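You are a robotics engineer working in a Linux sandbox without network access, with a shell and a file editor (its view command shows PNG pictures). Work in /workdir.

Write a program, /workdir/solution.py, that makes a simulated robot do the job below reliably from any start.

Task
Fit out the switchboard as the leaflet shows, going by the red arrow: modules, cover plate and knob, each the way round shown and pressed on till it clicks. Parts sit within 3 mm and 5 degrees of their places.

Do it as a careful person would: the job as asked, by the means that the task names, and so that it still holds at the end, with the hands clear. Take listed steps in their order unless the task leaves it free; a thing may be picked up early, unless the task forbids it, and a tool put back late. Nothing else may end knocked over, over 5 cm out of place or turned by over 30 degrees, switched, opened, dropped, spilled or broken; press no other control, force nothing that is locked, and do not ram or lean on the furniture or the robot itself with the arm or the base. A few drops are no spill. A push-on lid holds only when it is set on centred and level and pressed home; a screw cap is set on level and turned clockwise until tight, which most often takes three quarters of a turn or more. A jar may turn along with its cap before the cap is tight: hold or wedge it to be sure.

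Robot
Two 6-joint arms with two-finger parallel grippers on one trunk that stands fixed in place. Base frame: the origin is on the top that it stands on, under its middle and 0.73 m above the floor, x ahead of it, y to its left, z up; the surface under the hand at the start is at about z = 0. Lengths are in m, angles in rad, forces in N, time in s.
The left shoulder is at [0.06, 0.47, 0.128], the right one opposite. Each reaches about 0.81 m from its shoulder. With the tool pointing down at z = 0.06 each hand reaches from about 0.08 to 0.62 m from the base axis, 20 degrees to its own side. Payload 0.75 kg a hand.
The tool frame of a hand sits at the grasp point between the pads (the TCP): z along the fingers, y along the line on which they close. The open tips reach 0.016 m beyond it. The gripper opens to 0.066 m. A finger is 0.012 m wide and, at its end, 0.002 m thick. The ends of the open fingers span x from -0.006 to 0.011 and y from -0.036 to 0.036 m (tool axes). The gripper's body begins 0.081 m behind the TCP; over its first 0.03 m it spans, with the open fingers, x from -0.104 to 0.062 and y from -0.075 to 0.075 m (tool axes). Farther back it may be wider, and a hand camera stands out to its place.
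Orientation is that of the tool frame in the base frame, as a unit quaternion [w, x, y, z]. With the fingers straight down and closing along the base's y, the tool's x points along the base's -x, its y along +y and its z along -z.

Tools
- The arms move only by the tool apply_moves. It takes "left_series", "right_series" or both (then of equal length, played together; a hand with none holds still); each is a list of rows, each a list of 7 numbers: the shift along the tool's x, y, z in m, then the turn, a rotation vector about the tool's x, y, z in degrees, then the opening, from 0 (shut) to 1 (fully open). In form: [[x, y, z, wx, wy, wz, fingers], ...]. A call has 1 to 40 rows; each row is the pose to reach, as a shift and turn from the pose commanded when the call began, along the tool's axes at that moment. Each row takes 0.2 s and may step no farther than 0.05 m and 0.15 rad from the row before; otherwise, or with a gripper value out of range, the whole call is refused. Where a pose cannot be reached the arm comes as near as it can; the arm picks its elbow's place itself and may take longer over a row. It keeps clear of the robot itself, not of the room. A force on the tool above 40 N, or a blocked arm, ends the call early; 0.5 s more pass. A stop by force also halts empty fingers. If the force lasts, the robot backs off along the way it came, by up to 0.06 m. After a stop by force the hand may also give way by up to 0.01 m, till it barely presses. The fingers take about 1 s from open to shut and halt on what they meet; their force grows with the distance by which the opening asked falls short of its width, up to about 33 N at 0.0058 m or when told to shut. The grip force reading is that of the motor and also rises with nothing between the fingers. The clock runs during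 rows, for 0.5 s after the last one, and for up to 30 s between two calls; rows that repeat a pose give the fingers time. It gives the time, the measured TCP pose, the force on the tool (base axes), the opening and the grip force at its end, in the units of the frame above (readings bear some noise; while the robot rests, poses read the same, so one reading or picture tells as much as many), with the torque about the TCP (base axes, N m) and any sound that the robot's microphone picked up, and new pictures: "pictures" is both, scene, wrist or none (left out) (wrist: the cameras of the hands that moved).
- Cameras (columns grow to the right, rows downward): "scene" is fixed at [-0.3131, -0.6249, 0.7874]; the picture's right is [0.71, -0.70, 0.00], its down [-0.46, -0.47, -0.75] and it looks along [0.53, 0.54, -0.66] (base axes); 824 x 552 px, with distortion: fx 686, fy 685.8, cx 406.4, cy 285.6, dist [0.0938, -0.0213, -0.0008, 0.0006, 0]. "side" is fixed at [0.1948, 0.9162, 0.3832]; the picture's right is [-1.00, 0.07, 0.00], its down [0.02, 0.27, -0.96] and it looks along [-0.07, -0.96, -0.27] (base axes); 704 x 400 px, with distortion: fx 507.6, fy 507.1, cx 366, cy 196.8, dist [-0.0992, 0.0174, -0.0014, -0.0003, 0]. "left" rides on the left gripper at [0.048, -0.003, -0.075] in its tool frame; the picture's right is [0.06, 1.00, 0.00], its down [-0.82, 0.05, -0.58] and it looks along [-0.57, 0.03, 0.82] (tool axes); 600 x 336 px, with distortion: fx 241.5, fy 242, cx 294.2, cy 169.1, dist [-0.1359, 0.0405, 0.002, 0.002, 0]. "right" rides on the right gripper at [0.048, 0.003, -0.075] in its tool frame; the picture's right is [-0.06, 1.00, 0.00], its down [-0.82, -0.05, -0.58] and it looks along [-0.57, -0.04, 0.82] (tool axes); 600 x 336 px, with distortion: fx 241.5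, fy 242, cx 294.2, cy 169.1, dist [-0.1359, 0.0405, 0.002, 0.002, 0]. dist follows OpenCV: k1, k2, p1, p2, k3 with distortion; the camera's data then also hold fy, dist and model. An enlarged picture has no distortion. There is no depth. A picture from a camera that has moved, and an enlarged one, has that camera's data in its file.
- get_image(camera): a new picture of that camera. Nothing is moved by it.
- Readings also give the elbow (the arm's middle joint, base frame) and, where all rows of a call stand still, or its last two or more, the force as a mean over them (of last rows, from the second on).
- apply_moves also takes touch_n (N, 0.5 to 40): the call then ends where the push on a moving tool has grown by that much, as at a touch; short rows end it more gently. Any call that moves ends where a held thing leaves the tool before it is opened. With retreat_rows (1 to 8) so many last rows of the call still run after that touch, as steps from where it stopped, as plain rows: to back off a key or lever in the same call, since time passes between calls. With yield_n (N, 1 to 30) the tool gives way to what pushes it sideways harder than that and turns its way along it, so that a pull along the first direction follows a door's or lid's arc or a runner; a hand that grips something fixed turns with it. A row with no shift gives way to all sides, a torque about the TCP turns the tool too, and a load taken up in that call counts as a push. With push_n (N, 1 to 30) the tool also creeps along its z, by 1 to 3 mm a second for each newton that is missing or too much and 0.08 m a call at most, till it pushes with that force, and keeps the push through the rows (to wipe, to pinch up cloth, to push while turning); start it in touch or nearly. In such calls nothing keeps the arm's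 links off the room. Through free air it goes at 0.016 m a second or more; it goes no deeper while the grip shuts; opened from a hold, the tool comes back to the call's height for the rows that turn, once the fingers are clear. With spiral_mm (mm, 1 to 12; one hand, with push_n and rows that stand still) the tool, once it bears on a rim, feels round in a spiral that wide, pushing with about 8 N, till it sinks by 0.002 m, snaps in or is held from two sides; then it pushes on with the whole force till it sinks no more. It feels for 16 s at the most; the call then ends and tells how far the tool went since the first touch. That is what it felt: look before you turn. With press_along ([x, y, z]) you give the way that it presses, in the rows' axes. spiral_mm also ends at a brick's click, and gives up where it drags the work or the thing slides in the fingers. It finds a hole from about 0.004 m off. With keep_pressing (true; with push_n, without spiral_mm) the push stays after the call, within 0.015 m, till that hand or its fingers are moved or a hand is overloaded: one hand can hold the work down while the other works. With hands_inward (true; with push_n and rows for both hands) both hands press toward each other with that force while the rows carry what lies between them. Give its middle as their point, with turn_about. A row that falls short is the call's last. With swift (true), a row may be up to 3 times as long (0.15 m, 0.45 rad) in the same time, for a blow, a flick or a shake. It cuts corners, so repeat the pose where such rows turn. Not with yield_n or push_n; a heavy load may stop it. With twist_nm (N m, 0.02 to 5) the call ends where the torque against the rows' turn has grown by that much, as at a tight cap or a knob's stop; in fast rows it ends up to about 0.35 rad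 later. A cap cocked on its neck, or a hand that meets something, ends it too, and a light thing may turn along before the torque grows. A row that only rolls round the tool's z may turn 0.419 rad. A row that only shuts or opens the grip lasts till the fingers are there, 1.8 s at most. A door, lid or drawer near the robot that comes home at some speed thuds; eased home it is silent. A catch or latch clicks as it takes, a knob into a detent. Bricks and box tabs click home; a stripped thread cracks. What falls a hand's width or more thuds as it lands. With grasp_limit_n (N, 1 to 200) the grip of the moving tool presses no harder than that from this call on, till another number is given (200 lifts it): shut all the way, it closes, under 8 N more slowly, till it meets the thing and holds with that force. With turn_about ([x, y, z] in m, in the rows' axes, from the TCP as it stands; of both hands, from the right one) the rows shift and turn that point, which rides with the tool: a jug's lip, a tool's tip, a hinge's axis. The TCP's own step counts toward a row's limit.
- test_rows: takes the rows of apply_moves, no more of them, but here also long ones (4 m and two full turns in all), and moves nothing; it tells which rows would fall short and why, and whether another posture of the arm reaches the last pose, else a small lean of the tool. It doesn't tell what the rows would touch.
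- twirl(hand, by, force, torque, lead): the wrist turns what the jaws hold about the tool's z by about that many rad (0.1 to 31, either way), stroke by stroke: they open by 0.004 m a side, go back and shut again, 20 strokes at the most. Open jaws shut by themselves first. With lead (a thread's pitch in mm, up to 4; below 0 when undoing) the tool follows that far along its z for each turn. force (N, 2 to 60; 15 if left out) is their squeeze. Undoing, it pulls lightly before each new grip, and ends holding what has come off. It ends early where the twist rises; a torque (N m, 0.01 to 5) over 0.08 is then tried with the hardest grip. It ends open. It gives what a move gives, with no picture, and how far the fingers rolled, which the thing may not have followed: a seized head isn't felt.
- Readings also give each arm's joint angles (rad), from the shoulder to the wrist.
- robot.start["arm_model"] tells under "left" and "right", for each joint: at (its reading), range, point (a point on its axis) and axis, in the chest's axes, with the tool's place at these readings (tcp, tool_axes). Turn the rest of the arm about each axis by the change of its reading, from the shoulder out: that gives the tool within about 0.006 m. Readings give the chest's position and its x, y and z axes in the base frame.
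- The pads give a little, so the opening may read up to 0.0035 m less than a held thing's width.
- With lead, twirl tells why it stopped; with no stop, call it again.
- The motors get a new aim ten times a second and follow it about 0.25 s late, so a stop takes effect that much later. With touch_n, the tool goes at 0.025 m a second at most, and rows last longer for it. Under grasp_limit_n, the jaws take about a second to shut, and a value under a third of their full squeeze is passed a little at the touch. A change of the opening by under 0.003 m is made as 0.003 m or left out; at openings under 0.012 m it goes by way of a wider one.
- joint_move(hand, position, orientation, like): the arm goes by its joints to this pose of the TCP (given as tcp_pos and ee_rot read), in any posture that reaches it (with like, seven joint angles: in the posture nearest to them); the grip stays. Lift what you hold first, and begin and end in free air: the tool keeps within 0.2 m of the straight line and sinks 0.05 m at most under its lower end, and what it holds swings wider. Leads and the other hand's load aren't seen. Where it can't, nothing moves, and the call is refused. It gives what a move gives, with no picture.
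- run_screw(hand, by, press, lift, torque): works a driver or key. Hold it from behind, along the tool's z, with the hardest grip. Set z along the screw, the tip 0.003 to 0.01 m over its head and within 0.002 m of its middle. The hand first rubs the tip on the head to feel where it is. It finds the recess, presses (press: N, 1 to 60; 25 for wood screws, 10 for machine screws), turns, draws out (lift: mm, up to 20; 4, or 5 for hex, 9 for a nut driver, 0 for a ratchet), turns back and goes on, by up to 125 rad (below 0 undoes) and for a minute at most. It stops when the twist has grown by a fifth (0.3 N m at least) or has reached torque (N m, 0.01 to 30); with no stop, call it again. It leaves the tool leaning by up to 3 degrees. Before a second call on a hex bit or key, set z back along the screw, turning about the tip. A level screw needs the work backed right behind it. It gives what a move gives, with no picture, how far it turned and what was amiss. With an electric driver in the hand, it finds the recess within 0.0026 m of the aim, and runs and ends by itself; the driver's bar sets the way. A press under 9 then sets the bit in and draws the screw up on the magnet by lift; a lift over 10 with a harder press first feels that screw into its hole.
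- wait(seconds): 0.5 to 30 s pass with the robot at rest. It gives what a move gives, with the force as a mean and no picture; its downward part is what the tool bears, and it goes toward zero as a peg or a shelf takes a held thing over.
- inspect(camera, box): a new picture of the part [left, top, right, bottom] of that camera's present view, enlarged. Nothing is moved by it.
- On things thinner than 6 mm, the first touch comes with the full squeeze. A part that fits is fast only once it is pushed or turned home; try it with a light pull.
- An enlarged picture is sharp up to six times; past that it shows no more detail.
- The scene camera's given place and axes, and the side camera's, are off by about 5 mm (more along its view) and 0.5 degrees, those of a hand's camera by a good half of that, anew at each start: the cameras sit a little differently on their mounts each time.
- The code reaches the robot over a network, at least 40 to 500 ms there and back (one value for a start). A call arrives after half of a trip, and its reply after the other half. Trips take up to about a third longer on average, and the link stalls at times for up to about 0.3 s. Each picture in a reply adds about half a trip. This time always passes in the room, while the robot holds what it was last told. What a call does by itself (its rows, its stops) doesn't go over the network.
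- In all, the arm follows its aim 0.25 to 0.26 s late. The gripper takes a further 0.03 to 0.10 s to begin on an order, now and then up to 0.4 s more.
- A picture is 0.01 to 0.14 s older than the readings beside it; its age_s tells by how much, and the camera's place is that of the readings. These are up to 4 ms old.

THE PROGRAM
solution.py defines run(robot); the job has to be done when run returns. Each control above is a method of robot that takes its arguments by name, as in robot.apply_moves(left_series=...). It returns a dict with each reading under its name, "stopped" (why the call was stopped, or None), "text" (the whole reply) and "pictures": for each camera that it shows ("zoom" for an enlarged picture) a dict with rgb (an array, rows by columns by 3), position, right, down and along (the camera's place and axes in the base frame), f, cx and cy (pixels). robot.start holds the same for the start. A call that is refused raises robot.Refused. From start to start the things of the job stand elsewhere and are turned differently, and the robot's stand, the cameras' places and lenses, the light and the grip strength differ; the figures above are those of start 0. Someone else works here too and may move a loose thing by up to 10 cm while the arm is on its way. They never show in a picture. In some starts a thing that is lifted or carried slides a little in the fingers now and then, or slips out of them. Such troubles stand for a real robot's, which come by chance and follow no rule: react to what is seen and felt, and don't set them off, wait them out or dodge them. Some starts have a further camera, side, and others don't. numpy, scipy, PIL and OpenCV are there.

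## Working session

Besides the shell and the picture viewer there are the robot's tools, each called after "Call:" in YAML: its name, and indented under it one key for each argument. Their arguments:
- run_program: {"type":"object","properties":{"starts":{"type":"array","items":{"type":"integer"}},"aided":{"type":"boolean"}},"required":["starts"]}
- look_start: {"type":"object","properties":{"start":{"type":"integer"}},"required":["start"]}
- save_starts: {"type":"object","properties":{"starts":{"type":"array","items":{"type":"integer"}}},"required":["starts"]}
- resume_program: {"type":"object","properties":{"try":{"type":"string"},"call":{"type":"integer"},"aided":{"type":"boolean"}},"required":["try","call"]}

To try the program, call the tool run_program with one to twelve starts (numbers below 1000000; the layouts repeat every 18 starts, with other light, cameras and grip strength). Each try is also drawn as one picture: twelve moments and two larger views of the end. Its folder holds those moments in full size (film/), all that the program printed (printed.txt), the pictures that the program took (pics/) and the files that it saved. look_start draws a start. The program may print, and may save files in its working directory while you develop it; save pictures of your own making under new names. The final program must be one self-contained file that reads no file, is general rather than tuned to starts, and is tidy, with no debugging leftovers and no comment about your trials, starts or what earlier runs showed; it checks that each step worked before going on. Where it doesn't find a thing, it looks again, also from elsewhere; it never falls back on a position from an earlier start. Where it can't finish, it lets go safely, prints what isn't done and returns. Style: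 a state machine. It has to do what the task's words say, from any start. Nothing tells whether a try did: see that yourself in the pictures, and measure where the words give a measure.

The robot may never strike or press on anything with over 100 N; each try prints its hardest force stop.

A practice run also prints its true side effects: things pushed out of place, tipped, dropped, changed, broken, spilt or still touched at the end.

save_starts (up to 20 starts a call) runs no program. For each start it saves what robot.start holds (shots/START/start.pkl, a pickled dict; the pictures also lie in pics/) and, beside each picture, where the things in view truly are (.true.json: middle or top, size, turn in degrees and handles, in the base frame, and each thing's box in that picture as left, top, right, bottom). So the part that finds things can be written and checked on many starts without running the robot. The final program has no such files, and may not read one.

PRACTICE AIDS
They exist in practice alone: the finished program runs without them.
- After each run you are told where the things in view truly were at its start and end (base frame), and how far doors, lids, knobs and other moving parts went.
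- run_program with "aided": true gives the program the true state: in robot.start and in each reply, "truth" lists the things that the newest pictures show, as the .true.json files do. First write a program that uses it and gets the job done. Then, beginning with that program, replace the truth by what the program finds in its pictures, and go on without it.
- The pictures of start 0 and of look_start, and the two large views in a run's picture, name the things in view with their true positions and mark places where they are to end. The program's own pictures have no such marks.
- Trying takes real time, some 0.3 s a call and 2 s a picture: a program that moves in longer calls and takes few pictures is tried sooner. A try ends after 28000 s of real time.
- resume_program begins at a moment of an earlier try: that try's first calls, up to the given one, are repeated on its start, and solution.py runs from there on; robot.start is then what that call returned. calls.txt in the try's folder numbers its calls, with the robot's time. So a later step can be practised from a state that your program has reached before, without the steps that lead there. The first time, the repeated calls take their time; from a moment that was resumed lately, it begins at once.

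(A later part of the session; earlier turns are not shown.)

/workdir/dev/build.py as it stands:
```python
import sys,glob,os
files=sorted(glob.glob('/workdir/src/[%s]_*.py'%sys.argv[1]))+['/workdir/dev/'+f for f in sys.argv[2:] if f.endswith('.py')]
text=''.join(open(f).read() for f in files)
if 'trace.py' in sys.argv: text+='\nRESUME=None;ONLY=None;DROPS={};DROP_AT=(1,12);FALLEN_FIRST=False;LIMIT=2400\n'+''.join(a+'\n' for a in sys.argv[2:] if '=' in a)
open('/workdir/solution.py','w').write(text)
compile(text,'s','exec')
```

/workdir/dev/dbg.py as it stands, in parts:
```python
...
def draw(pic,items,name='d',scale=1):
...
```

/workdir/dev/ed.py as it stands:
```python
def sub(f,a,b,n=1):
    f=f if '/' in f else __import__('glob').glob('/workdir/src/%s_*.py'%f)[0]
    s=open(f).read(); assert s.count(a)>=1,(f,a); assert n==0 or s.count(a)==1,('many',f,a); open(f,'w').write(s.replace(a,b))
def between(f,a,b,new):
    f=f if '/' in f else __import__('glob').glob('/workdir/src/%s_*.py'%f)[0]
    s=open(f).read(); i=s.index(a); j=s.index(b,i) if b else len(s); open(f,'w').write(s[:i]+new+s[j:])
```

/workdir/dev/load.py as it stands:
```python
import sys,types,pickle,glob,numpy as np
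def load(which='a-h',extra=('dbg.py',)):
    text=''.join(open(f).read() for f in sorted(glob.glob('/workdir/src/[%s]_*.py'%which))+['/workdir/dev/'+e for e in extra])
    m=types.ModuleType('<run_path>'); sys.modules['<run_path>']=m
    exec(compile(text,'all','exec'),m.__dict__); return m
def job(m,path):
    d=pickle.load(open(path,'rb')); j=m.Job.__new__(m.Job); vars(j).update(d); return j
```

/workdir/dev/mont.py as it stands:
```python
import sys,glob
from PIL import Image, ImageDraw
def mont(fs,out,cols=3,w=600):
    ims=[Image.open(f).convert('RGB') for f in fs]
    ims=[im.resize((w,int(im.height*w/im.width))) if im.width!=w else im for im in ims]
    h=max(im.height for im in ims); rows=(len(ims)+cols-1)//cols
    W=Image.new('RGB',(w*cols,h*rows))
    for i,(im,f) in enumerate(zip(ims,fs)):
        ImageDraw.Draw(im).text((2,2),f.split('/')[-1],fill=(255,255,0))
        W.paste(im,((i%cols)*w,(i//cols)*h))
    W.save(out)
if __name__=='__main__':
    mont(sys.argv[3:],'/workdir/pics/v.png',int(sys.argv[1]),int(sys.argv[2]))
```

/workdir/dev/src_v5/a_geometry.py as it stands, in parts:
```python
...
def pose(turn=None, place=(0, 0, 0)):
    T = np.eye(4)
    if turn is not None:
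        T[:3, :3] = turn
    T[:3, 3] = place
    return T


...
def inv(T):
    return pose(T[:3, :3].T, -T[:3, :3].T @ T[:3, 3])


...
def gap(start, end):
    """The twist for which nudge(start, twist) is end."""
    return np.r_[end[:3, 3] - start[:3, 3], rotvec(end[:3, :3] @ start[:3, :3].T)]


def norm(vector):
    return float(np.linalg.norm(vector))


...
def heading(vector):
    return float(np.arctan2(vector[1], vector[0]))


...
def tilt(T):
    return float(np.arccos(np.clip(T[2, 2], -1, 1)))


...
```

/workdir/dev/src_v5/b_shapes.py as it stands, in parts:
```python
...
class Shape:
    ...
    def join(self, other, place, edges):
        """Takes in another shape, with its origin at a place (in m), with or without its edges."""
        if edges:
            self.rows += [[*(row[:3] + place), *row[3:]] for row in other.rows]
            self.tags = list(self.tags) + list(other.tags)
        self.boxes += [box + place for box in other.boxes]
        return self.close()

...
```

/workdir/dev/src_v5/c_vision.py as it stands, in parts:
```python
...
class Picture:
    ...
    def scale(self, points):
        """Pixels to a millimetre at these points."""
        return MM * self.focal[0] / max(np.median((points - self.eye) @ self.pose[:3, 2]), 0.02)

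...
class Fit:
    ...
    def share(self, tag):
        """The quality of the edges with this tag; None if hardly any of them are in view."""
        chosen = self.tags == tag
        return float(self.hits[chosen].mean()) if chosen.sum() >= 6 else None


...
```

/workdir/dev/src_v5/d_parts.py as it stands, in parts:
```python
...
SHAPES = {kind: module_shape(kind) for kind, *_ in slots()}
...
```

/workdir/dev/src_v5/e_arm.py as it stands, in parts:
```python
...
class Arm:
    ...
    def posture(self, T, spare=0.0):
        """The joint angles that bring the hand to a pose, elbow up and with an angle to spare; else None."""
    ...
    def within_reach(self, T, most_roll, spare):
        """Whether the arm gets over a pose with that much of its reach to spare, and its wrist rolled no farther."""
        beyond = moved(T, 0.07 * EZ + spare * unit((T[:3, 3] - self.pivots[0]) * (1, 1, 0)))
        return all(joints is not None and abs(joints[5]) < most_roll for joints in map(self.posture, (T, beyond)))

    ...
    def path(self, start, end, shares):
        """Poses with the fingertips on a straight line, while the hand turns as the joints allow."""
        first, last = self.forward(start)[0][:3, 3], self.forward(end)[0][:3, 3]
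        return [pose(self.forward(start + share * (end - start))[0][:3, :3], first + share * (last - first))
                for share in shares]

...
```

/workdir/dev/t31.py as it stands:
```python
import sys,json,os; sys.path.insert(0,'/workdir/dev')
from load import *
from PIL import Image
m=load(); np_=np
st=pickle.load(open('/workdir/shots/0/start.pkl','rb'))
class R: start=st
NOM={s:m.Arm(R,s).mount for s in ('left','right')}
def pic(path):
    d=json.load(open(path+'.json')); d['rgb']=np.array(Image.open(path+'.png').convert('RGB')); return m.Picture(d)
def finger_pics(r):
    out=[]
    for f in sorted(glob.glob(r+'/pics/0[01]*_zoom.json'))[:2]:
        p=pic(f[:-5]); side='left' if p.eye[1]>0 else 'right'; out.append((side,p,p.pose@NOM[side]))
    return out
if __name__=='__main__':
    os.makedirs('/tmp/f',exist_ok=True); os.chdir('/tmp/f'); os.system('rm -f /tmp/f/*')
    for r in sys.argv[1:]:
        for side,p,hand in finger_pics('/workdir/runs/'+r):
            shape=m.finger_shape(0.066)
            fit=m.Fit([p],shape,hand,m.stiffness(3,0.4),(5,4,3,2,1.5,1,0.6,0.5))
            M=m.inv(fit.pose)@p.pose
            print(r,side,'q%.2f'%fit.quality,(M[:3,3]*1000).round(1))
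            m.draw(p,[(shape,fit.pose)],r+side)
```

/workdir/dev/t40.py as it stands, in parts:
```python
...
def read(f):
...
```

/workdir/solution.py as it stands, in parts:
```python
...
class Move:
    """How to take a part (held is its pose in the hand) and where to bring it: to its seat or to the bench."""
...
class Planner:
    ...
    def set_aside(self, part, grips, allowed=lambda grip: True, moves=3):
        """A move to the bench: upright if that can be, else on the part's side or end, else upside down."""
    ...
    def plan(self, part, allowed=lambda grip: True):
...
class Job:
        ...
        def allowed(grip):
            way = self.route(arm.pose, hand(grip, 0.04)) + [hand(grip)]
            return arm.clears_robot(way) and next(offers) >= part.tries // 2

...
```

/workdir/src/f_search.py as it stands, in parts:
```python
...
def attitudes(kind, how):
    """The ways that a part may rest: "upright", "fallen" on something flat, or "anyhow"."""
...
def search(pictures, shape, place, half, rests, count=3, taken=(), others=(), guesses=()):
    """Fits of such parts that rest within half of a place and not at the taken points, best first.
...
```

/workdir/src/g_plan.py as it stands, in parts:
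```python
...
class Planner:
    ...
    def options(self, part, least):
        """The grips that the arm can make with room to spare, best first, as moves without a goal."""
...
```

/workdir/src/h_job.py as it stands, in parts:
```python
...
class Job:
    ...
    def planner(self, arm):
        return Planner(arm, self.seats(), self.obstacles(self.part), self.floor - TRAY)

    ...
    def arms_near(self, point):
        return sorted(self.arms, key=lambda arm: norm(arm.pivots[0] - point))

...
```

View /workdir/runs/036_start218/film.png

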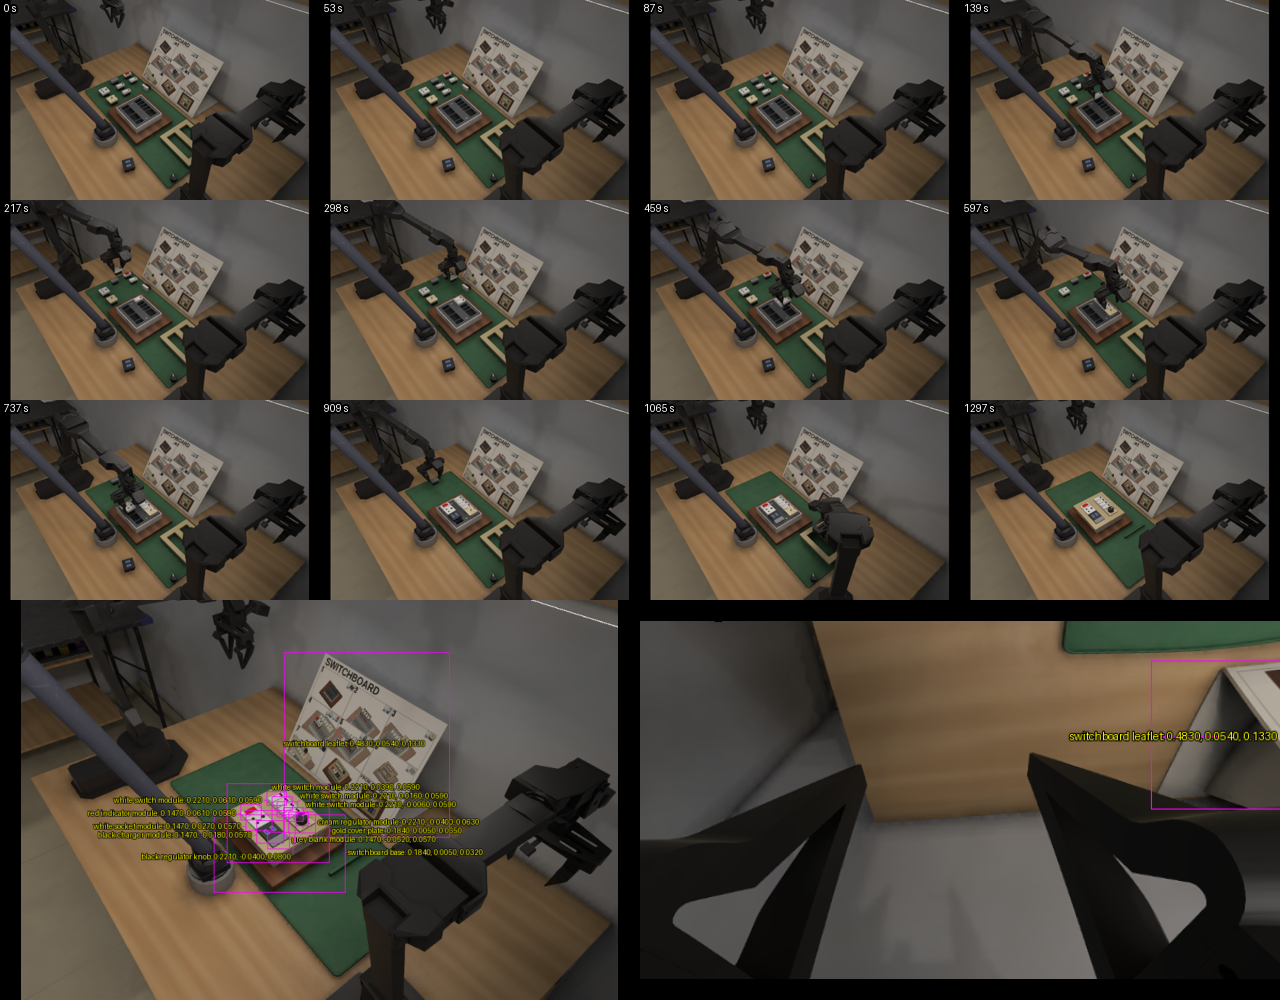

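```bash
cd /workdir; ls runs/035_start214/ | grep -E "charger|blank|indicator" | tr '\n' ' '; python3 - <<'E'
import glob,os,re
r='runs/035_start214'
zs=sorted(glob.glob(r+'/pics/*_zoom.png'),key=lambda f:int(os.path.basename(f).split('_')[0]))
calls=[int(l.split()[0]) for l in open(r+'/calls.txt') if 'inspect' in l]
tr=open(r+'/trace.txt').read(); out=[]
for k in ('indicator','charger','blank'):
    c=int(re.search(r'grasp %s call (\d+)'%k,tr).group(1)); i=min(n for n,x in enumerate(calls) if x>c); out+=[zs[i]]
out.append(zs[-1])
os.system('python3 dev/mont.py 2 700 '+' '.join(out))
E
```

```text
d010_search_indicator.jpg d011_search_blank.jpg d013_search_charger.jpg d066_search_indicator.jpg d067_indicator.jpg d068_indicator.jpg d069_indicator.jpg d070_indicator.jpg d072_indicator.jpg d086_search_charger.jpg d087_charger.jpg d088_charger.jpg d089_charger.jpg d090_charger.jpg d092_charger.jpg d096_search_blank.jpg d097_blank.jpg d098_blank.jpg d099_blank.jpg d100_blank.jpg d102_blank.jpg 
```

View /workdir/pics/v.png

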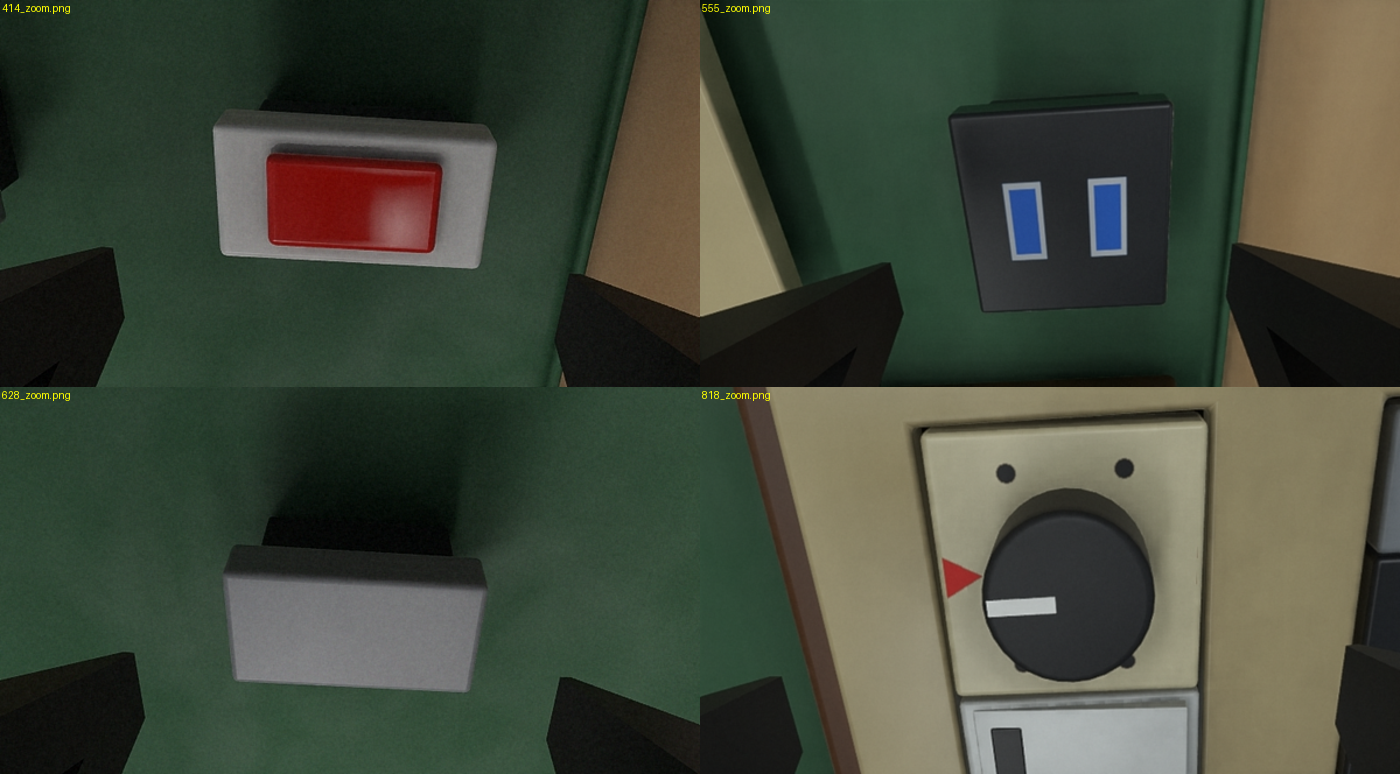

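```bash
cd /workdir/dev; cat > t47.py <<'E'
from t31 import *
import re,itertools
for r in sorted(glob.glob('/workdir/runs/03[25]_*')):
    tr=open(r+'/trace.txt').read()
    for kind in ('indicator','charger','blank','plate'):
        mm=re.search(r'approach %s call (\d+)'%kind,tr)
        j=job(m,r+'/job%04d.pkl'%int(mm.group(1))); part=j.part
        arm=j.arms_near(part.middle)[0]; P=j.planner(arm)
        grips=[g for g in P.options(part,0.3) if g.seats]
        seats=sorted(P.seats,key=lambda s:m.norm(m.gap(part.pose,s)[3:]))
        def first(seat,lim):
            for n,g in enumerate(grips):
                if arm.within_reach(seat@m.inv(g.held),*lim):
                    h=part.pose@m.inv(g.held); return '%d:lean%d,roll%.1f'%(n,180-m.tilt(h)/m.DEG,arm.posture(seat@m.inv(g.held))[5])
        a,b=first(seats[0],(2,.03)),first(seats[1],(2,.03))
        if not a or not a.startswith('0:'): print(r[-8:],kind,arm.side,len(grips),'same',a,first(seats[0],(2,.01)),'flip',b)
E
python3 t47.py
```

```text
start105 blank left 10 same 3:lean10,roll-0.1 0:lean0,roll-0.1 flip 2:lean0,roll-0.1
start110 blank left 10 same 3:lean10,roll-0.1 0:lean0,roll-0.1 flip 6:lean10,roll-0.1
start115 blank left 10 same 3:lean10,roll-0.2 0:lean0,roll-0.2 flip 6:lean10,roll-0.2
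start120 charger left 0 same None None flip None
start120 blank left 10 same 3:lean10,roll-0.2 0:lean0,roll-0.2 flip 6:lean10,roll-0.2
start128 blank left 10 same 3:lean10,roll-0.1 0:lean0,roll-0.1 flip 6:lean10,roll-0.1
start210 blank left 10 same 3:lean10,roll-0.2 0:lean0,roll-0.2 flip 6:lean10,roll-0.2
start211 blank left 10 same 3:lean10,roll-0.2 0:lean0,roll-0.2 flip 6:lean10,roll-0.2
start214 blank left 10 same 3:lean10,roll-0.2 0:lean0,roll-0.1 flip 2:lean0,roll-0.1
```

```bash
cd /workdir/dev; cat > e1.py <<'E'
from ed import *
between('g','''    def plan(self, part''',None,'''    def plan(self, part, allowed=lambda grip: True):
        """The best move for a part. One that fits both ways round is turned the short way if a good grip allows."""
        grips = self.options(part, 0.3)
        seating = [grip for grip in grips if grip.seats]
        seats = sorted(self.seats, key=lambda seat: norm(gap(part.pose, seat)[3:]))
        ways = [*itertools.product(seating[:4], seats[:-1]), *itertools.product(seating, seats)]
        for limits, (grip, seat) in itertools.product(((2.0, 0.03), (2.0, 0.01), (2.85, 0.01)), ways):
            if self.arm.within_reach(seat @ inv(grip.held), *limits) and allowed(grip):
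                return Move(grip.held, grip.width, grip.opening, seat, True)
        return self.set_aside(part, grips, allowed)
''')
E
python3 e1.py; cd ..; python3 dev/build.py a-h; awk 'length>120' solution.py; cp solution.py dev/final_v2.py; df -h /workdir | tail -1
```

```text
/dev/vda        252G   32G   50G  40% /
```

Call:
run_program:
  starts: [228,229,230,231,232,233,1234,2345,3456,4567,5678,6789]

```text
start 228: the program ran to its end; ended at 681 s after 625 calls; force stops 0; side effects: none; picture: runs/037_start228/film.png
truly, at the start (base frame, m): switchboard base middle [0.184, 0.005, 0.032], turned -90.0 degrees; white switch module middle [0.314, 0.185, 0.021], turned -90.0 degrees; white switch module middle [0.314, 0.245, 0.021], turned -90.0 degrees; white switch module middle [0.229, 0.185, 0.021], turned -90.0 degrees; white switch module middle [0.229, 0.245, 0.021], turned -90.0 degrees; red indicator module middle [0.314, 0.305, 0.021], turned -90.0 degrees; grey blank module middle [0.229, 0.305, 0.019], turned -90.0 degrees; white socket module middle [0.139, 0.26, 0.019], turned -90.0 degrees; black charger module middle [0.109, -0.18, 0.019], turned -90.0 degrees; cream regulator module middle [0.03, 0.092, 0.021], turned 179.0 degrees; gold cover plate middle [0.264, -0.245, 0.021], turned -90.0 degrees; black regulator knob middle [0.11, -0.326, 0.012], turned 75.0 degrees; switchboard leaflet middle [0.481, 0.0, 0.133], turned -90.0 degrees
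truly, at the end (base frame, m): switchboard base middle [0.184, 0.005, 0.032], turned -90.0 degrees; white switch module middle [0.221, 0.039, 0.059], turned -90.0 degrees; white switch module middle [0.221, -0.006, 0.059], turned -91.0 degrees; white switch module middle [0.221, 0.061, 0.059], turned -90.0 degrees; white switch module middle [0.221, 0.016, 0.059], turned -91.0 degrees; red indicator module middle [0.314, 0.305, 0.021], turned -90.0 degrees; grey blank module middle [0.229, 0.305, 0.019], turned -90.0 degrees; white socket module middle [0.139, 0.26, 0.019], turned -90.0 degrees; black charger module middle [0.109, -0.18, 0.019], turned -90.0 degrees; cream regulator module middle [0.03, 0.092, 0.021], turned 179.0 degrees; gold cover plate middle [0.264, -0.245, 0.021], turned -90.0 degrees; black regulator knob middle [0.11, -0.326, 0.012], turned 75.0 degrees
not done: regulator, indicator, socket, charger, blank, plate, knob

start 229: the program ran to its end; ended at 976 s after 778 calls; force stops 0; side effects: none; picture: runs/037_start229/film.png
truly, at the start (base frame, m): switchboard base middle [0.184, 0.005, 0.032], turned -90.0 degrees; white switch module middle [0.314, 0.185, 0.021], turned -90.0 degrees; white switch module middle [0.314, 0.245, 0.021], turned -90.0 degrees; white switch module middle [0.229, 0.185, 0.021], turned -90.0 degrees; white switch module middle [0.229, 0.245, 0.021], turned -90.0 degrees; red indicator module middle [0.314, 0.305, 0.021], turned -90.0 degrees; grey blank module middle [0.229, 0.305, 0.019], turned -90.0 degrees; white socket module middle [0.139, 0.26, 0.019], turned -90.0 degrees; black charger module middle [0.109, -0.18, 0.019], turned -90.0 degrees; cream regulator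 module middle [0.139, 0.18, 0.025], turned -90.0 degrees; gold cover plate middle [0.264, -0.245, 0.021], turned -90.0 degrees; black regulator knob middle [0.109, -0.265, 0.012], turned -90.0 degrees
truly, at the end (base frame, m): switchboard base middle [0.184, 0.005, 0.032], turned -90.0 degrees; white switch module middle [0.221, 0.039, 0.059], turned -90.0 degrees; white switch module middle [0.221, -0.006, 0.059], turned -90.0 degrees; white switch module middle [0.221, 0.061, 0.059], turned -90.0 degrees; white switch module middle [0.221, 0.016, 0.059], turned -90.0 degrees; red indicator module middle [0.147, 0.061, 0.059], turned -89.0 degrees; grey blank module middle [0.147, -0.052, 0.057], turned -90.0 degrees; white socket module middle [0.147, 0.027, 0.057], turned -90.0 degrees; black charger module middle [0.147, -0.018, 0.057], turned -90.0 degrees; cream regulator module middle [0.221, -0.04, 0.063], turned -90.0 degrees; gold cover plate middle [0.184, 0.005, 0.065], turned -90.0 degrees; black regulator knob middle [0.221, -0.04, 0.08], turned -90.0 degrees
stopped in row 10 (right hand): the held thing left the tool; the commanded pose is now the measured one
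the plate is not in its seat

start 230: the program ran to its end; ended at 1070 s after 841 calls; force stops 0; side effects: none; picture: runs/037_start230/film.png
truly, at the start (base frame, m): switchboard base middle [0.184, 0.005, 0.032], turned -90.0 degrees; white switch module middle [0.314, 0.185, 0.021], turned -90.0 degrees; white switch module middle [0.314, 0.245, 0.021], turned -90.0 degrees; white switch module middle [0.229, 0.185, 0.021], turned -90.0 degrees; white switch module middle [0.229, 0.245, 0.021], turned -90.0 degrees; red indicator module middle [0.314, 0.305, 0.021], turned -90.0 degrees; grey blank module middle [0.229, 0.305, 0.019], turned -90.0 degrees; white socket module middle [0.139, 0.26, 0.019], turned -90.0 degrees; black charger module middle [0.109, -0.18, 0.019], turned -90.0 degrees; cream regulator module middle [0.004, 0.181, 0.021], turned -148.0 degrees; gold cover plate middle [0.264, -0.245, 0.021], turned -90.0 degrees; black regulator knob middle [0.015, -0.313, 0.008], turned 146.0 degrees
truly, at the end (base frame, m): switchboard base middle [0.184, 0.005, 0.032], turned -90.0 degrees; white switch module middle [0.221, 0.038, 0.059], turned -90.0 degrees; white switch module middle [0.221, -0.007, 0.059], turned -90.0 degrees; white switch module middle [0.221, 0.061, 0.059], turned -90.0 degrees; white switch module middle [0.221, 0.016, 0.059], turned -91.0 degrees; red indicator module middle [0.147, 0.061, 0.059], turned -89.0 degrees; grey blank module middle [0.147, -0.052, 0.057], turned -91.0 degrees; white socket module middle [0.147, 0.027, 0.057], turned -91.0 degrees; black charger module middle [0.147, -0.018, 0.057], turned -91.0 degrees; cream regulator module middle [0.221, -0.041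, 0.063], turned -90.0 degrees; gold cover plate middle [0.184, 0.005, 0.065], turned -90.0 degrees; black regulator knob middle [0.221, -0.041, 0.08], turned -93.0 degrees

start 231: the program ran to its end; ended at 1249 s after 918 calls; force stops 0; side effects: none; picture: runs/037_start231/film.png
truly, at the start (base frame, m): switchboard base middle [0.184, 0.005, 0.032], turned -90.0 degrees; white switch module middle [0.334, 0.084, 0.015], turned 144.0 degrees; white switch module middle [0.314, 0.245, 0.021], turned -90.0 degrees; white switch module middle [0.229, 0.185, 0.021], turned -90.0 degrees; white switch module middle [0.229, 0.245, 0.021], turned -90.0 degrees; red indicator module middle [0.314, 0.305, 0.021], turned -90.0 degrees; grey blank module middle [0.229, 0.305, 0.019], turned -90.0 degrees; white socket module middle [0.139, 0.26, 0.019], turned -90.0 degrees; black charger module middle [0.109, -0.18, 0.019], turned -90.0 degrees; cream regulator module middle [0.139, 0.18, 0.025], turned -90.0 degrees; gold cover plate middle [0.264, -0.245, 0.021], turned -90.0 degrees; black regulator knob middle [0.048, -0.328, 0.008], turned 65.0 degrees
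truly, at the end (base frame, m): switchboard base middle [0.184, 0.005, 0.032], turned -90.0 degrees; white switch module middle [0.221, -0.006, 0.059], turned -91.0 degrees; white switch module middle [0.221, 0.016, 0.059], turned -90.0 degrees; white switch module middle [0.221, 0.062, 0.059], turned -90.0 degrees; white switch module middle [0.221, 0.039, 0.059], turned -90.0 degrees; red indicator module middle [0.147, 0.062, 0.059], turned -90.0 degrees; grey blank module middle [0.147, -0.051, 0.057], turned -90.0 degrees; white socket module middle [0.147, 0.028, 0.057], turned -91.0 degrees; black charger module middle [0.147, -0.018, 0.057], turned -89.0 degrees; cream regulator module middle [0.221, -0.04, 0.063], turned -90.0 degrees; gold cover plate middle [0.184, 0.005, 0.065], turned -90.0 degrees; black regulator knob middle [0.221, -0.04, 0.08], turned -91.0 degrees

start 232: the program ran to its end; ended at 1245 s after 929 calls; force stops 0; side effects: none; picture: runs/037_start232/film.png
truly, at the start (base frame, m): switchboard base middle [0.184, 0.005, 0.032], turned -90.0 degrees; white switch module middle [0.314, 0.185, 0.021], turned -90.0 degrees; white switch module middle [0.314, 0.245, 0.021], turned -90.0 degrees; white switch module middle [0.229, 0.185, 0.021], turned -90.0 degrees; white switch module middle [0.229, 0.245, 0.021], turned -90.0 degrees; red indicator module middle [0.314, 0.305, 0.021], turned -90.0 degrees; grey blank module middle [0.229, 0.305, 0.019], turned -90.0 degrees; white socket module middle [0.139, 0.26, 0.019], turned -90.0 degrees; black charger module middle [0.109, -0.18, 0.019], turned -90.0 degrees; cream regulator module middle [0.025, 0.107, 0.021], turned -13.0 degrees; gold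 cover plate middle [0.264, -0.245, 0.021], turned -90.0 degrees; black regulator knob middle [-0.033, -0.263, 0.008], turned 18.0 degrees
truly, at the end (base frame, m): switchboard base middle [0.184, 0.005, 0.032], turned -90.0 degrees; white switch module middle [0.221, 0.039, 0.059], turned -90.0 degrees; white switch module middle [0.221, -0.006, 0.059], turned -90.0 degrees; white switch module middle [0.221, 0.061, 0.059], turned -90.0 degrees; white switch module middle [0.221, 0.016, 0.059], turned -90.0 degrees; red indicator module middle [0.147, 0.061, 0.059], turned -90.0 degrees; grey blank module middle [0.147, -0.052, 0.057], turned -89.0 degrees; white socket module middle [0.147, 0.027, 0.057], turned -90.0 degrees; black charger module middle [0.147, -0.018, 0.057], turned -90.0 degrees; cream regulator module middle [0.221, -0.04, 0.063], turned -90.0 degrees; gold cover plate middle [0.184, 0.005, 0.065], turned -90.0 degrees; black regulator knob middle [0.221, -0.04, 0.08], turned -91.0 degrees

start 233: the program ran to its end; ended at 1338 s after 1007 calls; force stops 0; side effects: none; picture: runs/037_start233/film.png
truly, at the start (base frame, m): switchboard base middle [0.184, 0.005, 0.032], turned -90.0 degrees; white switch module middle [0.342, 0.127, 0.016], turned 179.0 degrees; white switch module middle [0.314, 0.245, 0.021], turned -90.0 degrees; white switch module middle [0.229, 0.185, 0.021], turned -90.0 degrees; white switch module middle [0.229, 0.245, 0.021], turned -90.0 degrees; red indicator module middle [0.314, 0.305, 0.021], turned -90.0 degrees; grey blank module middle [0.229, 0.305, 0.019], turned -90.0 degrees; white socket module middle [0.139, 0.26, 0.019], turned -90.0 degrees; black charger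 module middle [0.109, -0.18, 0.019], turned -90.0 degrees; cream regulator module middle [0.139, 0.18, 0.025], turned -90.0 degrees; gold cover plate middle [0.264, -0.245, 0.021], turned -90.0 degrees; black regulator knob middle [-0.032, -0.256, 0.008], turned 84.0 degrees
truly, at the end (base frame, m): switchboard base middle [0.184, 0.005, 0.032], turned -90.0 degrees; white switch module middle [0.221, -0.006, 0.059], turned -90.0 degrees; white switch module middle [0.221, 0.017, 0.059], turned -90.0 degrees; white switch module middle [0.221, 0.062, 0.059], turned -90.0 degrees; white switch module middle [0.221, 0.039, 0.059], turned -89.0 degrees; red indicator module middle [0.147, 0.062, 0.059], turned -90.0 degrees; grey blank module middle [0.147, -0.051, 0.057], turned -90.0 degrees; white socket module middle [0.147, 0.028, 0.057], turned -90.0 degrees; black charger module middle [0.147, -0.017, 0.057], turned -91.0 degrees; cream regulator module middle [0.221, -0.04, 0.063], turned -91.0 degrees; gold cover plate middle [0.184, 0.005, 0.065], turned -90.0 degrees; black regulator knob middle [0.221, -0.04, 0.08], turned -91.0 degrees

start 1234: the program ran to its end; ended at 1287 s after 927 calls; force stops 0; side effects: none; picture: runs/037_start1234/film.png
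truly, at the start (base frame, m): switchboard base middle [0.184, 0.005, 0.032], turned -90.0 degrees; white switch module middle [0.336, 0.162, 0.015], turned -99.0 degrees; white switch module middle [0.314, 0.245, 0.021], turned -90.0 degrees; white switch module middle [0.229, 0.185, 0.021], turned -90.0 degrees; white switch module middle [0.229, 0.245, 0.021], turned -90.0 degrees; red indicator module middle [0.314, 0.305, 0.021], turned -90.0 degrees; grey blank module middle [0.229, 0.305, 0.019], turned -90.0 degrees; white socket module middle [0.139, 0.26, 0.019], turned -90.0 degrees; black charger module middle [0.109, -0.18, 0.019], turned -90.0 degrees; cream regulator module middle [0.139, 0.18, 0.025], turned -90.0 degrees; gold cover plate middle [0.264, -0.245, 0.021], turned -90.0 degrees; black regulator knob middle [0.109, -0.265, 0.012], turned -90.0 degrees
truly, at the end (base frame, m): switchboard base middle [0.184, 0.005, 0.032], turned -90.0 degrees; white switch module middle [0.221, -0.006, 0.059], turned -92.0 degrees; white switch module middle [0.221, 0.016, 0.059], turned -92.0 degrees; white switch module middle [0.221, 0.062, 0.059], turned -91.0 degrees; white switch module middle [0.221, 0.039, 0.059], turned -90.0 degrees; red indicator module middle [0.147, 0.062, 0.059], turned -90.0 degrees; grey blank module middle [0.147, -0.051, 0.057], turned -89.0 degrees; white socket module middle [0.147, 0.028, 0.057], turned -91.0 degrees; black charger module middle [0.147, -0.018, 0.057], turned -90.0 degrees; cream regulator module middle [0.221, -0.04, 0.063], turned -90.0 degrees; gold cover plate middle [0.184, 0.005, 0.065], turned -90.0 degrees; black regulator knob middle [0.221, -0.04, 0.08], turned -90.0 degrees
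stopped in row 7 (left hand): the held thing left the tool; the commanded pose is now the measured one

start 2345: the program ran to its end; ended at 1029 s after 831 calls; force stops 0; side effects: none; picture: runs/037_start2345/film.png
truly, at the start (base frame, m): switchboard base middle [0.184, 0.005, 0.032], turned -90.0 degrees; white switch module middle [0.314, 0.185, 0.021], turned -90.0 degrees; white switch module middle [0.314, 0.245, 0.021], turned -90.0 degrees; white switch module middle [0.229, 0.185, 0.021], turned -90.0 degrees; white switch module middle [0.229, 0.245, 0.021], turned -90.0 degrees; red indicator module middle [0.314, 0.305, 0.021], turned -90.0 degrees; grey blank module middle [0.229, 0.305, 0.019], turned -90.0 degrees; white socket module middle [0.139, 0.26, 0.019], turned -90.0 degrees; black charger module middle [0.109, -0.18, 0.019], turned -90.0 degrees; cream regulator module middle [0.139, 0.18, 0.025], turned -90.0 degrees; gold cover plate middle [0.264, -0.245, 0.021], turned -90.0 degrees; black regulator knob middle [-0.013, -0.278, 0.008], turned 137.0 degrees
truly, at the end (base frame, m): switchboard base middle [0.184, 0.005, 0.032], turned -90.0 degrees; white switch module middle [0.221, 0.039, 0.059], turned -89.0 degrees; white switch module middle [0.221, -0.006, 0.059], turned -90.0 degrees; white switch module middle [0.221, 0.062, 0.059], turned -90.0 degrees; white switch module middle [0.221, 0.016, 0.059], turned -89.0 degrees; red indicator module middle [0.147, 0.062, 0.059], turned -90.0 degrees; grey blank module middle [0.147, -0.051, 0.057], turned -90.0 degrees; white socket module middle [0.147, 0.028, 0.057], turned -89.0 degrees; black charger module middle [0.147, -0.017,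 0.057], turned -90.0 degrees; cream regulator module middle [0.221, -0.04, 0.063], turned -89.0 degrees; gold cover plate middle [0.184, 0.005, 0.065], turned -90.0 degrees; black regulator knob middle [0.221, -0.04, 0.08], turned -89.0 degrees

start 3456: the program ran to its end; ended at 1046 s after 850 calls; force stops 0; side effects: none; picture: runs/037_start3456/film.png
truly, at the start (base frame, m): switchboard base middle [0.184, 0.005, 0.032], turned -90.0 degrees; white switch module middle [0.368, 0.194, 0.016], turned 0.0 degrees; white switch module middle [0.314, 0.245, 0.021], turned -90.0 degrees; white switch module middle [0.229, 0.185, 0.021], turned -90.0 degrees; white switch module middle [0.229, 0.245, 0.021], turned -90.0 degrees; red indicator module middle [0.314, 0.305, 0.021], turned -90.0 degrees; grey blank module middle [0.229, 0.305, 0.019], turned -90.0 degrees; white socket module middle [0.139, 0.26, 0.019], turned -90.0 degrees; black charger module middle [0.109, -0.18, 0.019], turned -90.0 degrees; cream regulator module middle [0.139, 0.18, 0.025], turned -90.0 degrees; gold cover plate middle [0.264, -0.245, 0.021], turned -90.0 degrees; black regulator knob middle [0.082, -0.331, 0.012], turned 161.0 degrees
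truly, at the end (base frame, m): switchboard base middle [0.184, 0.005, 0.032], turned -90.0 degrees; white switch module middle [0.221, -0.006, 0.059], turned -89.0 degrees; white switch module middle [0.221, 0.016, 0.059], turned -90.0 degrees; white switch module middle [0.221, 0.061, 0.059], turned -88.0 degrees; white switch module middle [0.221, 0.039, 0.059], turned -90.0 degrees; red indicator module middle [0.147, 0.061, 0.059], turned -90.0 degrees; grey blank module middle [0.147, -0.052, 0.057], turned -90.0 degrees; white socket module middle [0.147, 0.028, 0.057], turned -90.0 degrees; black charger module middle [0.147, -0.018, 0.057], turned -90.0 degrees; cream regulator module middle [0.221, -0.04, 0.063], turned -89.0 degrees; gold cover plate middle [0.184, 0.005, 0.065], turned -90.0 degrees; black regulator knob middle [0.221, -0.04, 0.08], turned -90.0 degrees

start 4567: the program ran to its end; ended at 926 s after 777 calls; force stops 0; side effects: none; picture: runs/037_start4567/film.png
truly, at the start (base frame, m): switchboard base middle [0.184, 0.005, 0.032], turned -90.0 degrees; white switch module middle [0.314, 0.185, 0.021], turned -90.0 degrees; white switch module middle [0.314, 0.245, 0.021], turned -90.0 degrees; white switch module middle [0.229, 0.185, 0.021], turned -90.0 degrees; white switch module middle [0.229, 0.245, 0.021], turned -90.0 degrees; red indicator module middle [0.314, 0.305, 0.021], turned -90.0 degrees; grey blank module middle [0.229, 0.305, 0.019], turned -90.0 degrees; white socket module middle [0.139, 0.26, 0.019], turned -90.0 degrees; black charger module middle [0.109, -0.18, 0.019], turned -90.0 degrees; cream regulator module middle [0.139, 0.18, 0.025], turned -90.0 degrees; gold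 cover plate middle [0.264, -0.245, 0.021], turned -90.0 degrees; black regulator knob middle [0.109, -0.265, 0.012], turned -90.0 degrees
truly, at the end (base frame, m): switchboard base middle [0.184, 0.005, 0.032], turned -90.0 degrees; white switch module middle [0.221, 0.039, 0.059], turned -90.0 degrees; white switch module middle [0.221, -0.006, 0.059], turned -90.0 degrees; white switch module middle [0.221, 0.062, 0.059], turned -90.0 degrees; white switch module middle [0.221, 0.016, 0.059], turned -90.0 degrees; red indicator module middle [0.147, 0.062, 0.059], turned -90.0 degrees; grey blank module middle [0.147, -0.051, 0.057], turned -90.0 degrees; white socket module middle [0.147, 0.028, 0.057], turned -89.0 degrees; black charger module middle [0.147, -0.018, 0.057], turned -90.0 degrees; cream regulator module middle [0.221, -0.04, 0.063], turned -90.0 degrees; gold cover plate middle [0.184, 0.005, 0.065], turned -90.0 degrees; black regulator knob middle [0.221, -0.04, 0.08], turned -90.0 degrees
stopped in row 5 (right hand): the held thing left the tool; the commanded pose is now the measured one

start 5678: the program ran to its end; ended at 986 s after 745 calls; force stops 0; side effects: none; picture: runs/037_start5678/film.png
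truly, at the start (base frame, m): switchboard base middle [0.184, 0.005, 0.032], turned -90.0 degrees; white switch module middle [0.314, 0.185, 0.021], turned -90.0 degrees; white switch module middle [0.314, 0.245, 0.021], turned -90.0 degrees; white switch module middle [0.229, 0.185, 0.021], turned -90.0 degrees; white switch module middle [0.229, 0.245, 0.021], turned -90.0 degrees; red indicator module middle [0.314, 0.305, 0.021], turned -90.0 degrees; grey blank module middle [0.229, 0.305, 0.019], turned -90.0 degrees; white socket module middle [0.139, 0.26, 0.019], turned -90.0 degrees; black charger module middle [0.109, -0.18, 0.019], turned -90.0 degrees; cream regulator module middle [0.139, 0.18, 0.025], turned -90.0 degrees; gold cover plate middle [0.264, -0.245, 0.021], turned -90.0 degrees; black regulator knob middle [0.109, -0.265, 0.012], turned -90.0 degrees
truly, at the end (base frame, m): switchboard base middle [0.184, 0.005, 0.032], turned -90.0 degrees; white switch module middle [0.221, 0.039, 0.059], turned -91.0 degrees; white switch module middle [0.221, -0.006, 0.059], turned -90.0 degrees; white switch module middle [0.221, 0.062, 0.059], turned -90.0 degrees; white switch module middle [0.221, 0.016, 0.059], turned -91.0 degrees; red indicator module middle [0.147, 0.062, 0.059], turned -91.0 degrees; grey blank module middle [0.147, -0.051, 0.057], turned -91.0 degrees; white socket module middle [0.147, 0.028, 0.057], turned -90.0 degrees; black charger module middle [0.147, -0.018, 0.057], turned -91.0 degrees; cream regulator module middle [0.221, -0.04, 0.063], turned -90.0 degrees; gold cover plate middle [0.184, 0.005, 0.065], turned -90.0 degrees; black regulator knob middle [0.221, -0.04, 0.08], turned -90.0 degrees

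start 6789: the program ran to its end; ended at 1099 s after 743 calls; force stops 0; side effects: none; picture: runs/037_start6789/film.png
truly, at the start (base frame, m): switchboard base middle [0.184, 0.005, 0.032], turned -90.0 degrees; white switch module middle [0.314, 0.185, 0.021], turned -90.0 degrees; white switch module middle [0.314, 0.245, 0.021], turned -90.0 degrees; white switch module middle [0.229, 0.185, 0.021], turned -90.0 degrees; white switch module middle [0.229, 0.245, 0.021], turned -90.0 degrees; red indicator module middle [0.314, 0.305, 0.021], turned -90.0 degrees; grey blank module middle [0.229, 0.305, 0.019], turned -90.0 degrees; white socket module middle [0.139, 0.26, 0.019], turned -90.0 degrees; black charger module middle [0.109, -0.18, 0.019], turned -90.0 degrees; cream regulator module middle [0.139, 0.18, 0.025], turned -90.0 degrees; gold cover plate middle [0.264, -0.245, 0.021], turned -90.0 degrees; black regulator knob middle [0.109, -0.265, 0.012], turned -90.0 degrees
truly, at the end (base frame, m): switchboard base middle [0.184, 0.005, 0.032], turned -90.0 degrees; white switch module middle [0.221, 0.039, 0.059], turned -90.0 degrees; white switch module middle [0.221, -0.006, 0.059], turned -90.0 degrees; white switch module middle [0.221, 0.062, 0.059], turned -90.0 degrees; white switch module middle [0.221, 0.017, 0.059], turned -89.0 degrees; red indicator module middle [0.147, 0.062, 0.059], turned -89.0 degrees; grey blank module middle [0.147, -0.051, 0.057], turned -90.0 degrees; white socket module middle [0.147, 0.028, 0.057], turned -90.0 degrees; black charger module middle [0.147, -0.017, 0.057], turned -90.0 degrees; cream regulator module middle [0.221, -0.04, 0.063], turned -90.0 degrees;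 gold cover plate middle [0.184, 0.005, 0.065], turned -90.0 degrees; black regulator knob middle [0.221, -0.04, 0.08], turned -90.0 degrees
```

```bash
cd /workdir; python3 - <<'E'
import glob,os
r='runs/037_start228'
zs=sorted(glob.glob(r+'/pics/*_zoom.png'),key=lambda f:int(os.path.basename(f).split('_')[0]))
print(len(zs)); os.system('python3 dev/mont.py 4 420 '+' '.join(zs[-12:]))
E
tail -24 runs/037_start228/calls.txt | cut -c1-80 | tr '\n' ';'
```

```text
145
602 655.9 s apply_moves;603 656.9 s apply_moves;604 657.0 s inspect;605 657.4 s test_rows;606 659.8 s apply_moves;607 660.7 s apply_moves;608 660.8 s inspect;609 661.4 s test_rows;610 663.8 s apply_moves;611 664.8 s apply_moves;612 664.8 s inspect;613 665.2 s test_rows;614 667.6 s apply_moves;615 668.6 s apply_moves;616 668.6 s inspect;617 669.1 s test_rows;618 671.5 s apply_moves;619 672.5 s apply_moves;620 672.6 s inspect;621 673.0 s test_rows;622 675.4 s apply_moves;623 676.4 s apply_moves;624 676.4 s inspect;625 680.7 s apply_moves;
```

View /workdir/pics/v.png

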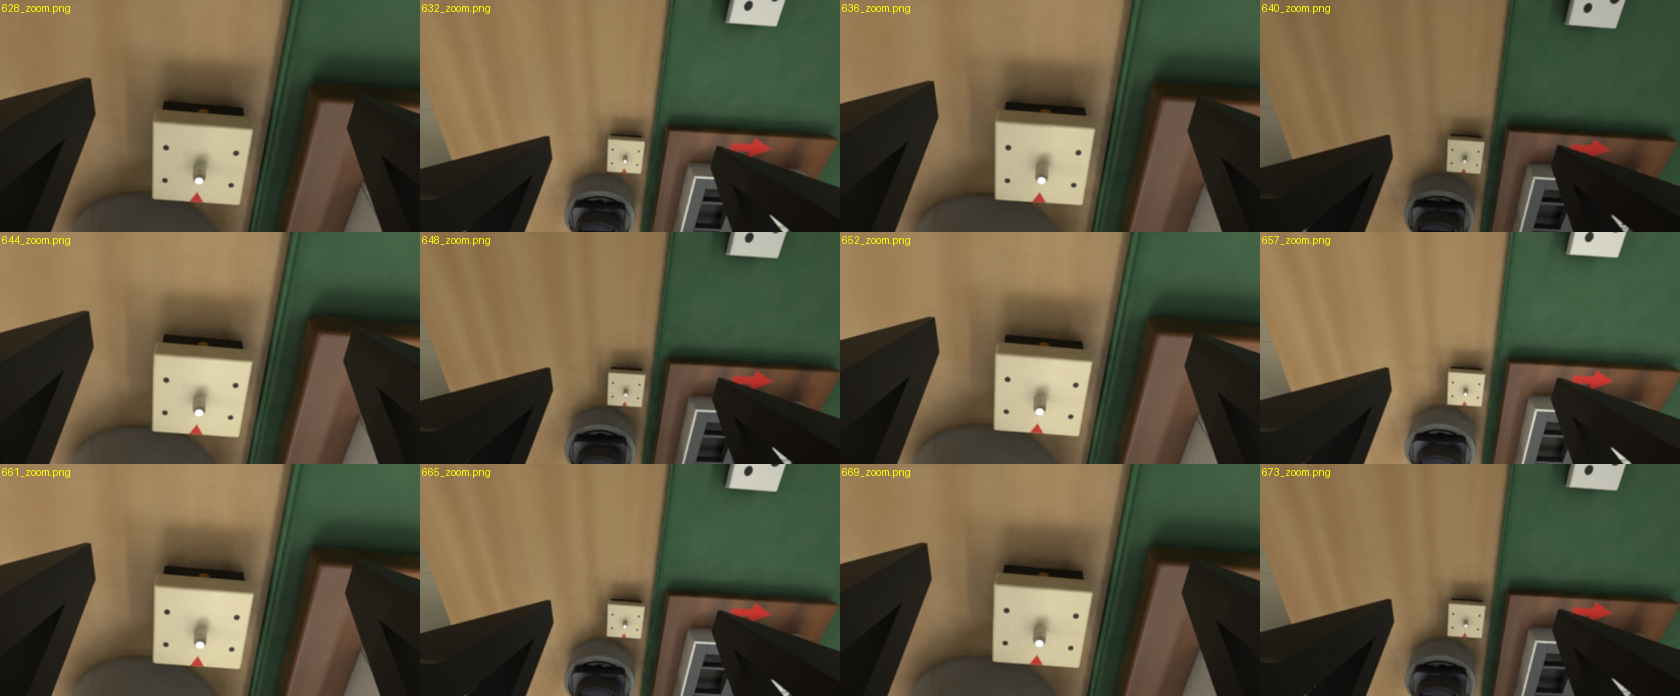

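```bash
cd /workdir/dev; cat > t48.py <<'E'
from t31 import *
os.makedirs('/tmp/f',exist_ok=True); os.chdir('/tmp/f'); os.system('rm -f /tmp/f/*')
r='/workdir/runs/037_start228/pics/'
pl=m.plausible
for n,half in (('669',0.03),('661',0.03),('673',0.11)):
    p=pic(r+n+'_zoom')
    for z in (-0.012,-0.006,0,0.006,0.012):
        m.plausible=lambda *a: True
        place=np.array([0.03,0.092,z])
        fits=m.search([p],m.SHAPES['regulator'],place,half,m.attitudes('regulator','upright'),4)
        print(n,z,p.scale(place).round(2),[(round(float(f.quality),2),round(f.seen,2),f.share('mark') and round(f.share('mark'),2),round(f.share('dot'),2),round(f.share('head'),2),(f.pose[:3,3]*1000).round().tolist(),round(m.heading(f.pose[:3,0])/m.DEG)) for f in fits[:1]])
        if z==0: m.draw(p,[(m.SHAPES['regulator'],f.pose) for f in fits[:1]],'k')
E
python3 t48.py; python3 mont.py 2 800 /tmp/f/d001_k.jpg /tmp/f/d003_k.jpg
```

```text
669 -0.012 2.54 [(0.8, 1.0, 0.53, 0.63, 0.87, [39.0, 93.0, 29.0], 177)]
669 -0.006 2.6 [(0.8, 1.0, 0.53, 0.63, 0.87, [39.0, 93.0, 29.0], 177)]
669 0 2.66 [(0.8, 1.0, 0.53, 0.63, 0.87, [39.0, 93.0, 29.0], 177)]
669 0.006 2.72 [(0.8, 1.0, 0.54, 0.63, 0.87, [39.0, 93.0, 29.0], 177)]
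669 0.012 2.79 [(0.5, 1.0, 0.15, 0.06, 0.62, [40.0, 98.0, 40.0], 177)]
661 -0.012 2.55 []
661 -0.006 2.61 [(0.8, 1.0, 0.54, 0.63, 0.86, [39.0, 93.0, 29.0], 177)]
661 0 2.67 [(0.8, 1.0, 0.54, 0.63, 0.86, [39.0, 93.0, 29.0], 177)]
661 0.006 2.73 [(0.8, 1.0, 0.54, 0.63, 0.86, [39.0, 93.0, 29.0], 177)]
661 0.012 2.8 [(0.5, 1.0, 0.16, 0.06, 0.61, [40.0, 98.0, 40.0], 177)]
673 -0.012 1.03 [(0.88, 1.0, 0.65, 0.98, 0.94, [44.0, 94.0, 29.0], 178)]
673 -0.006 1.05 [(0.89, 1.0, 0.64, 0.99, 0.93, [44.0, 95.0, 30.0], 178)]
673 0 1.06 [(0.89, 1.0, 0.64, 0.99, 0.93, [44.0, 95.0, 31.0], 178)]
673 0.006 1.08 [(0.89, 1.0, 0.65, 0.99, 0.93, [44.0, 95.0, 31.0], 178)]
673 0.012 1.1 [(0.89, 1.0, 0.65, 0.99, 0.92, [44.0, 95.0, 31.0], 178)]
```

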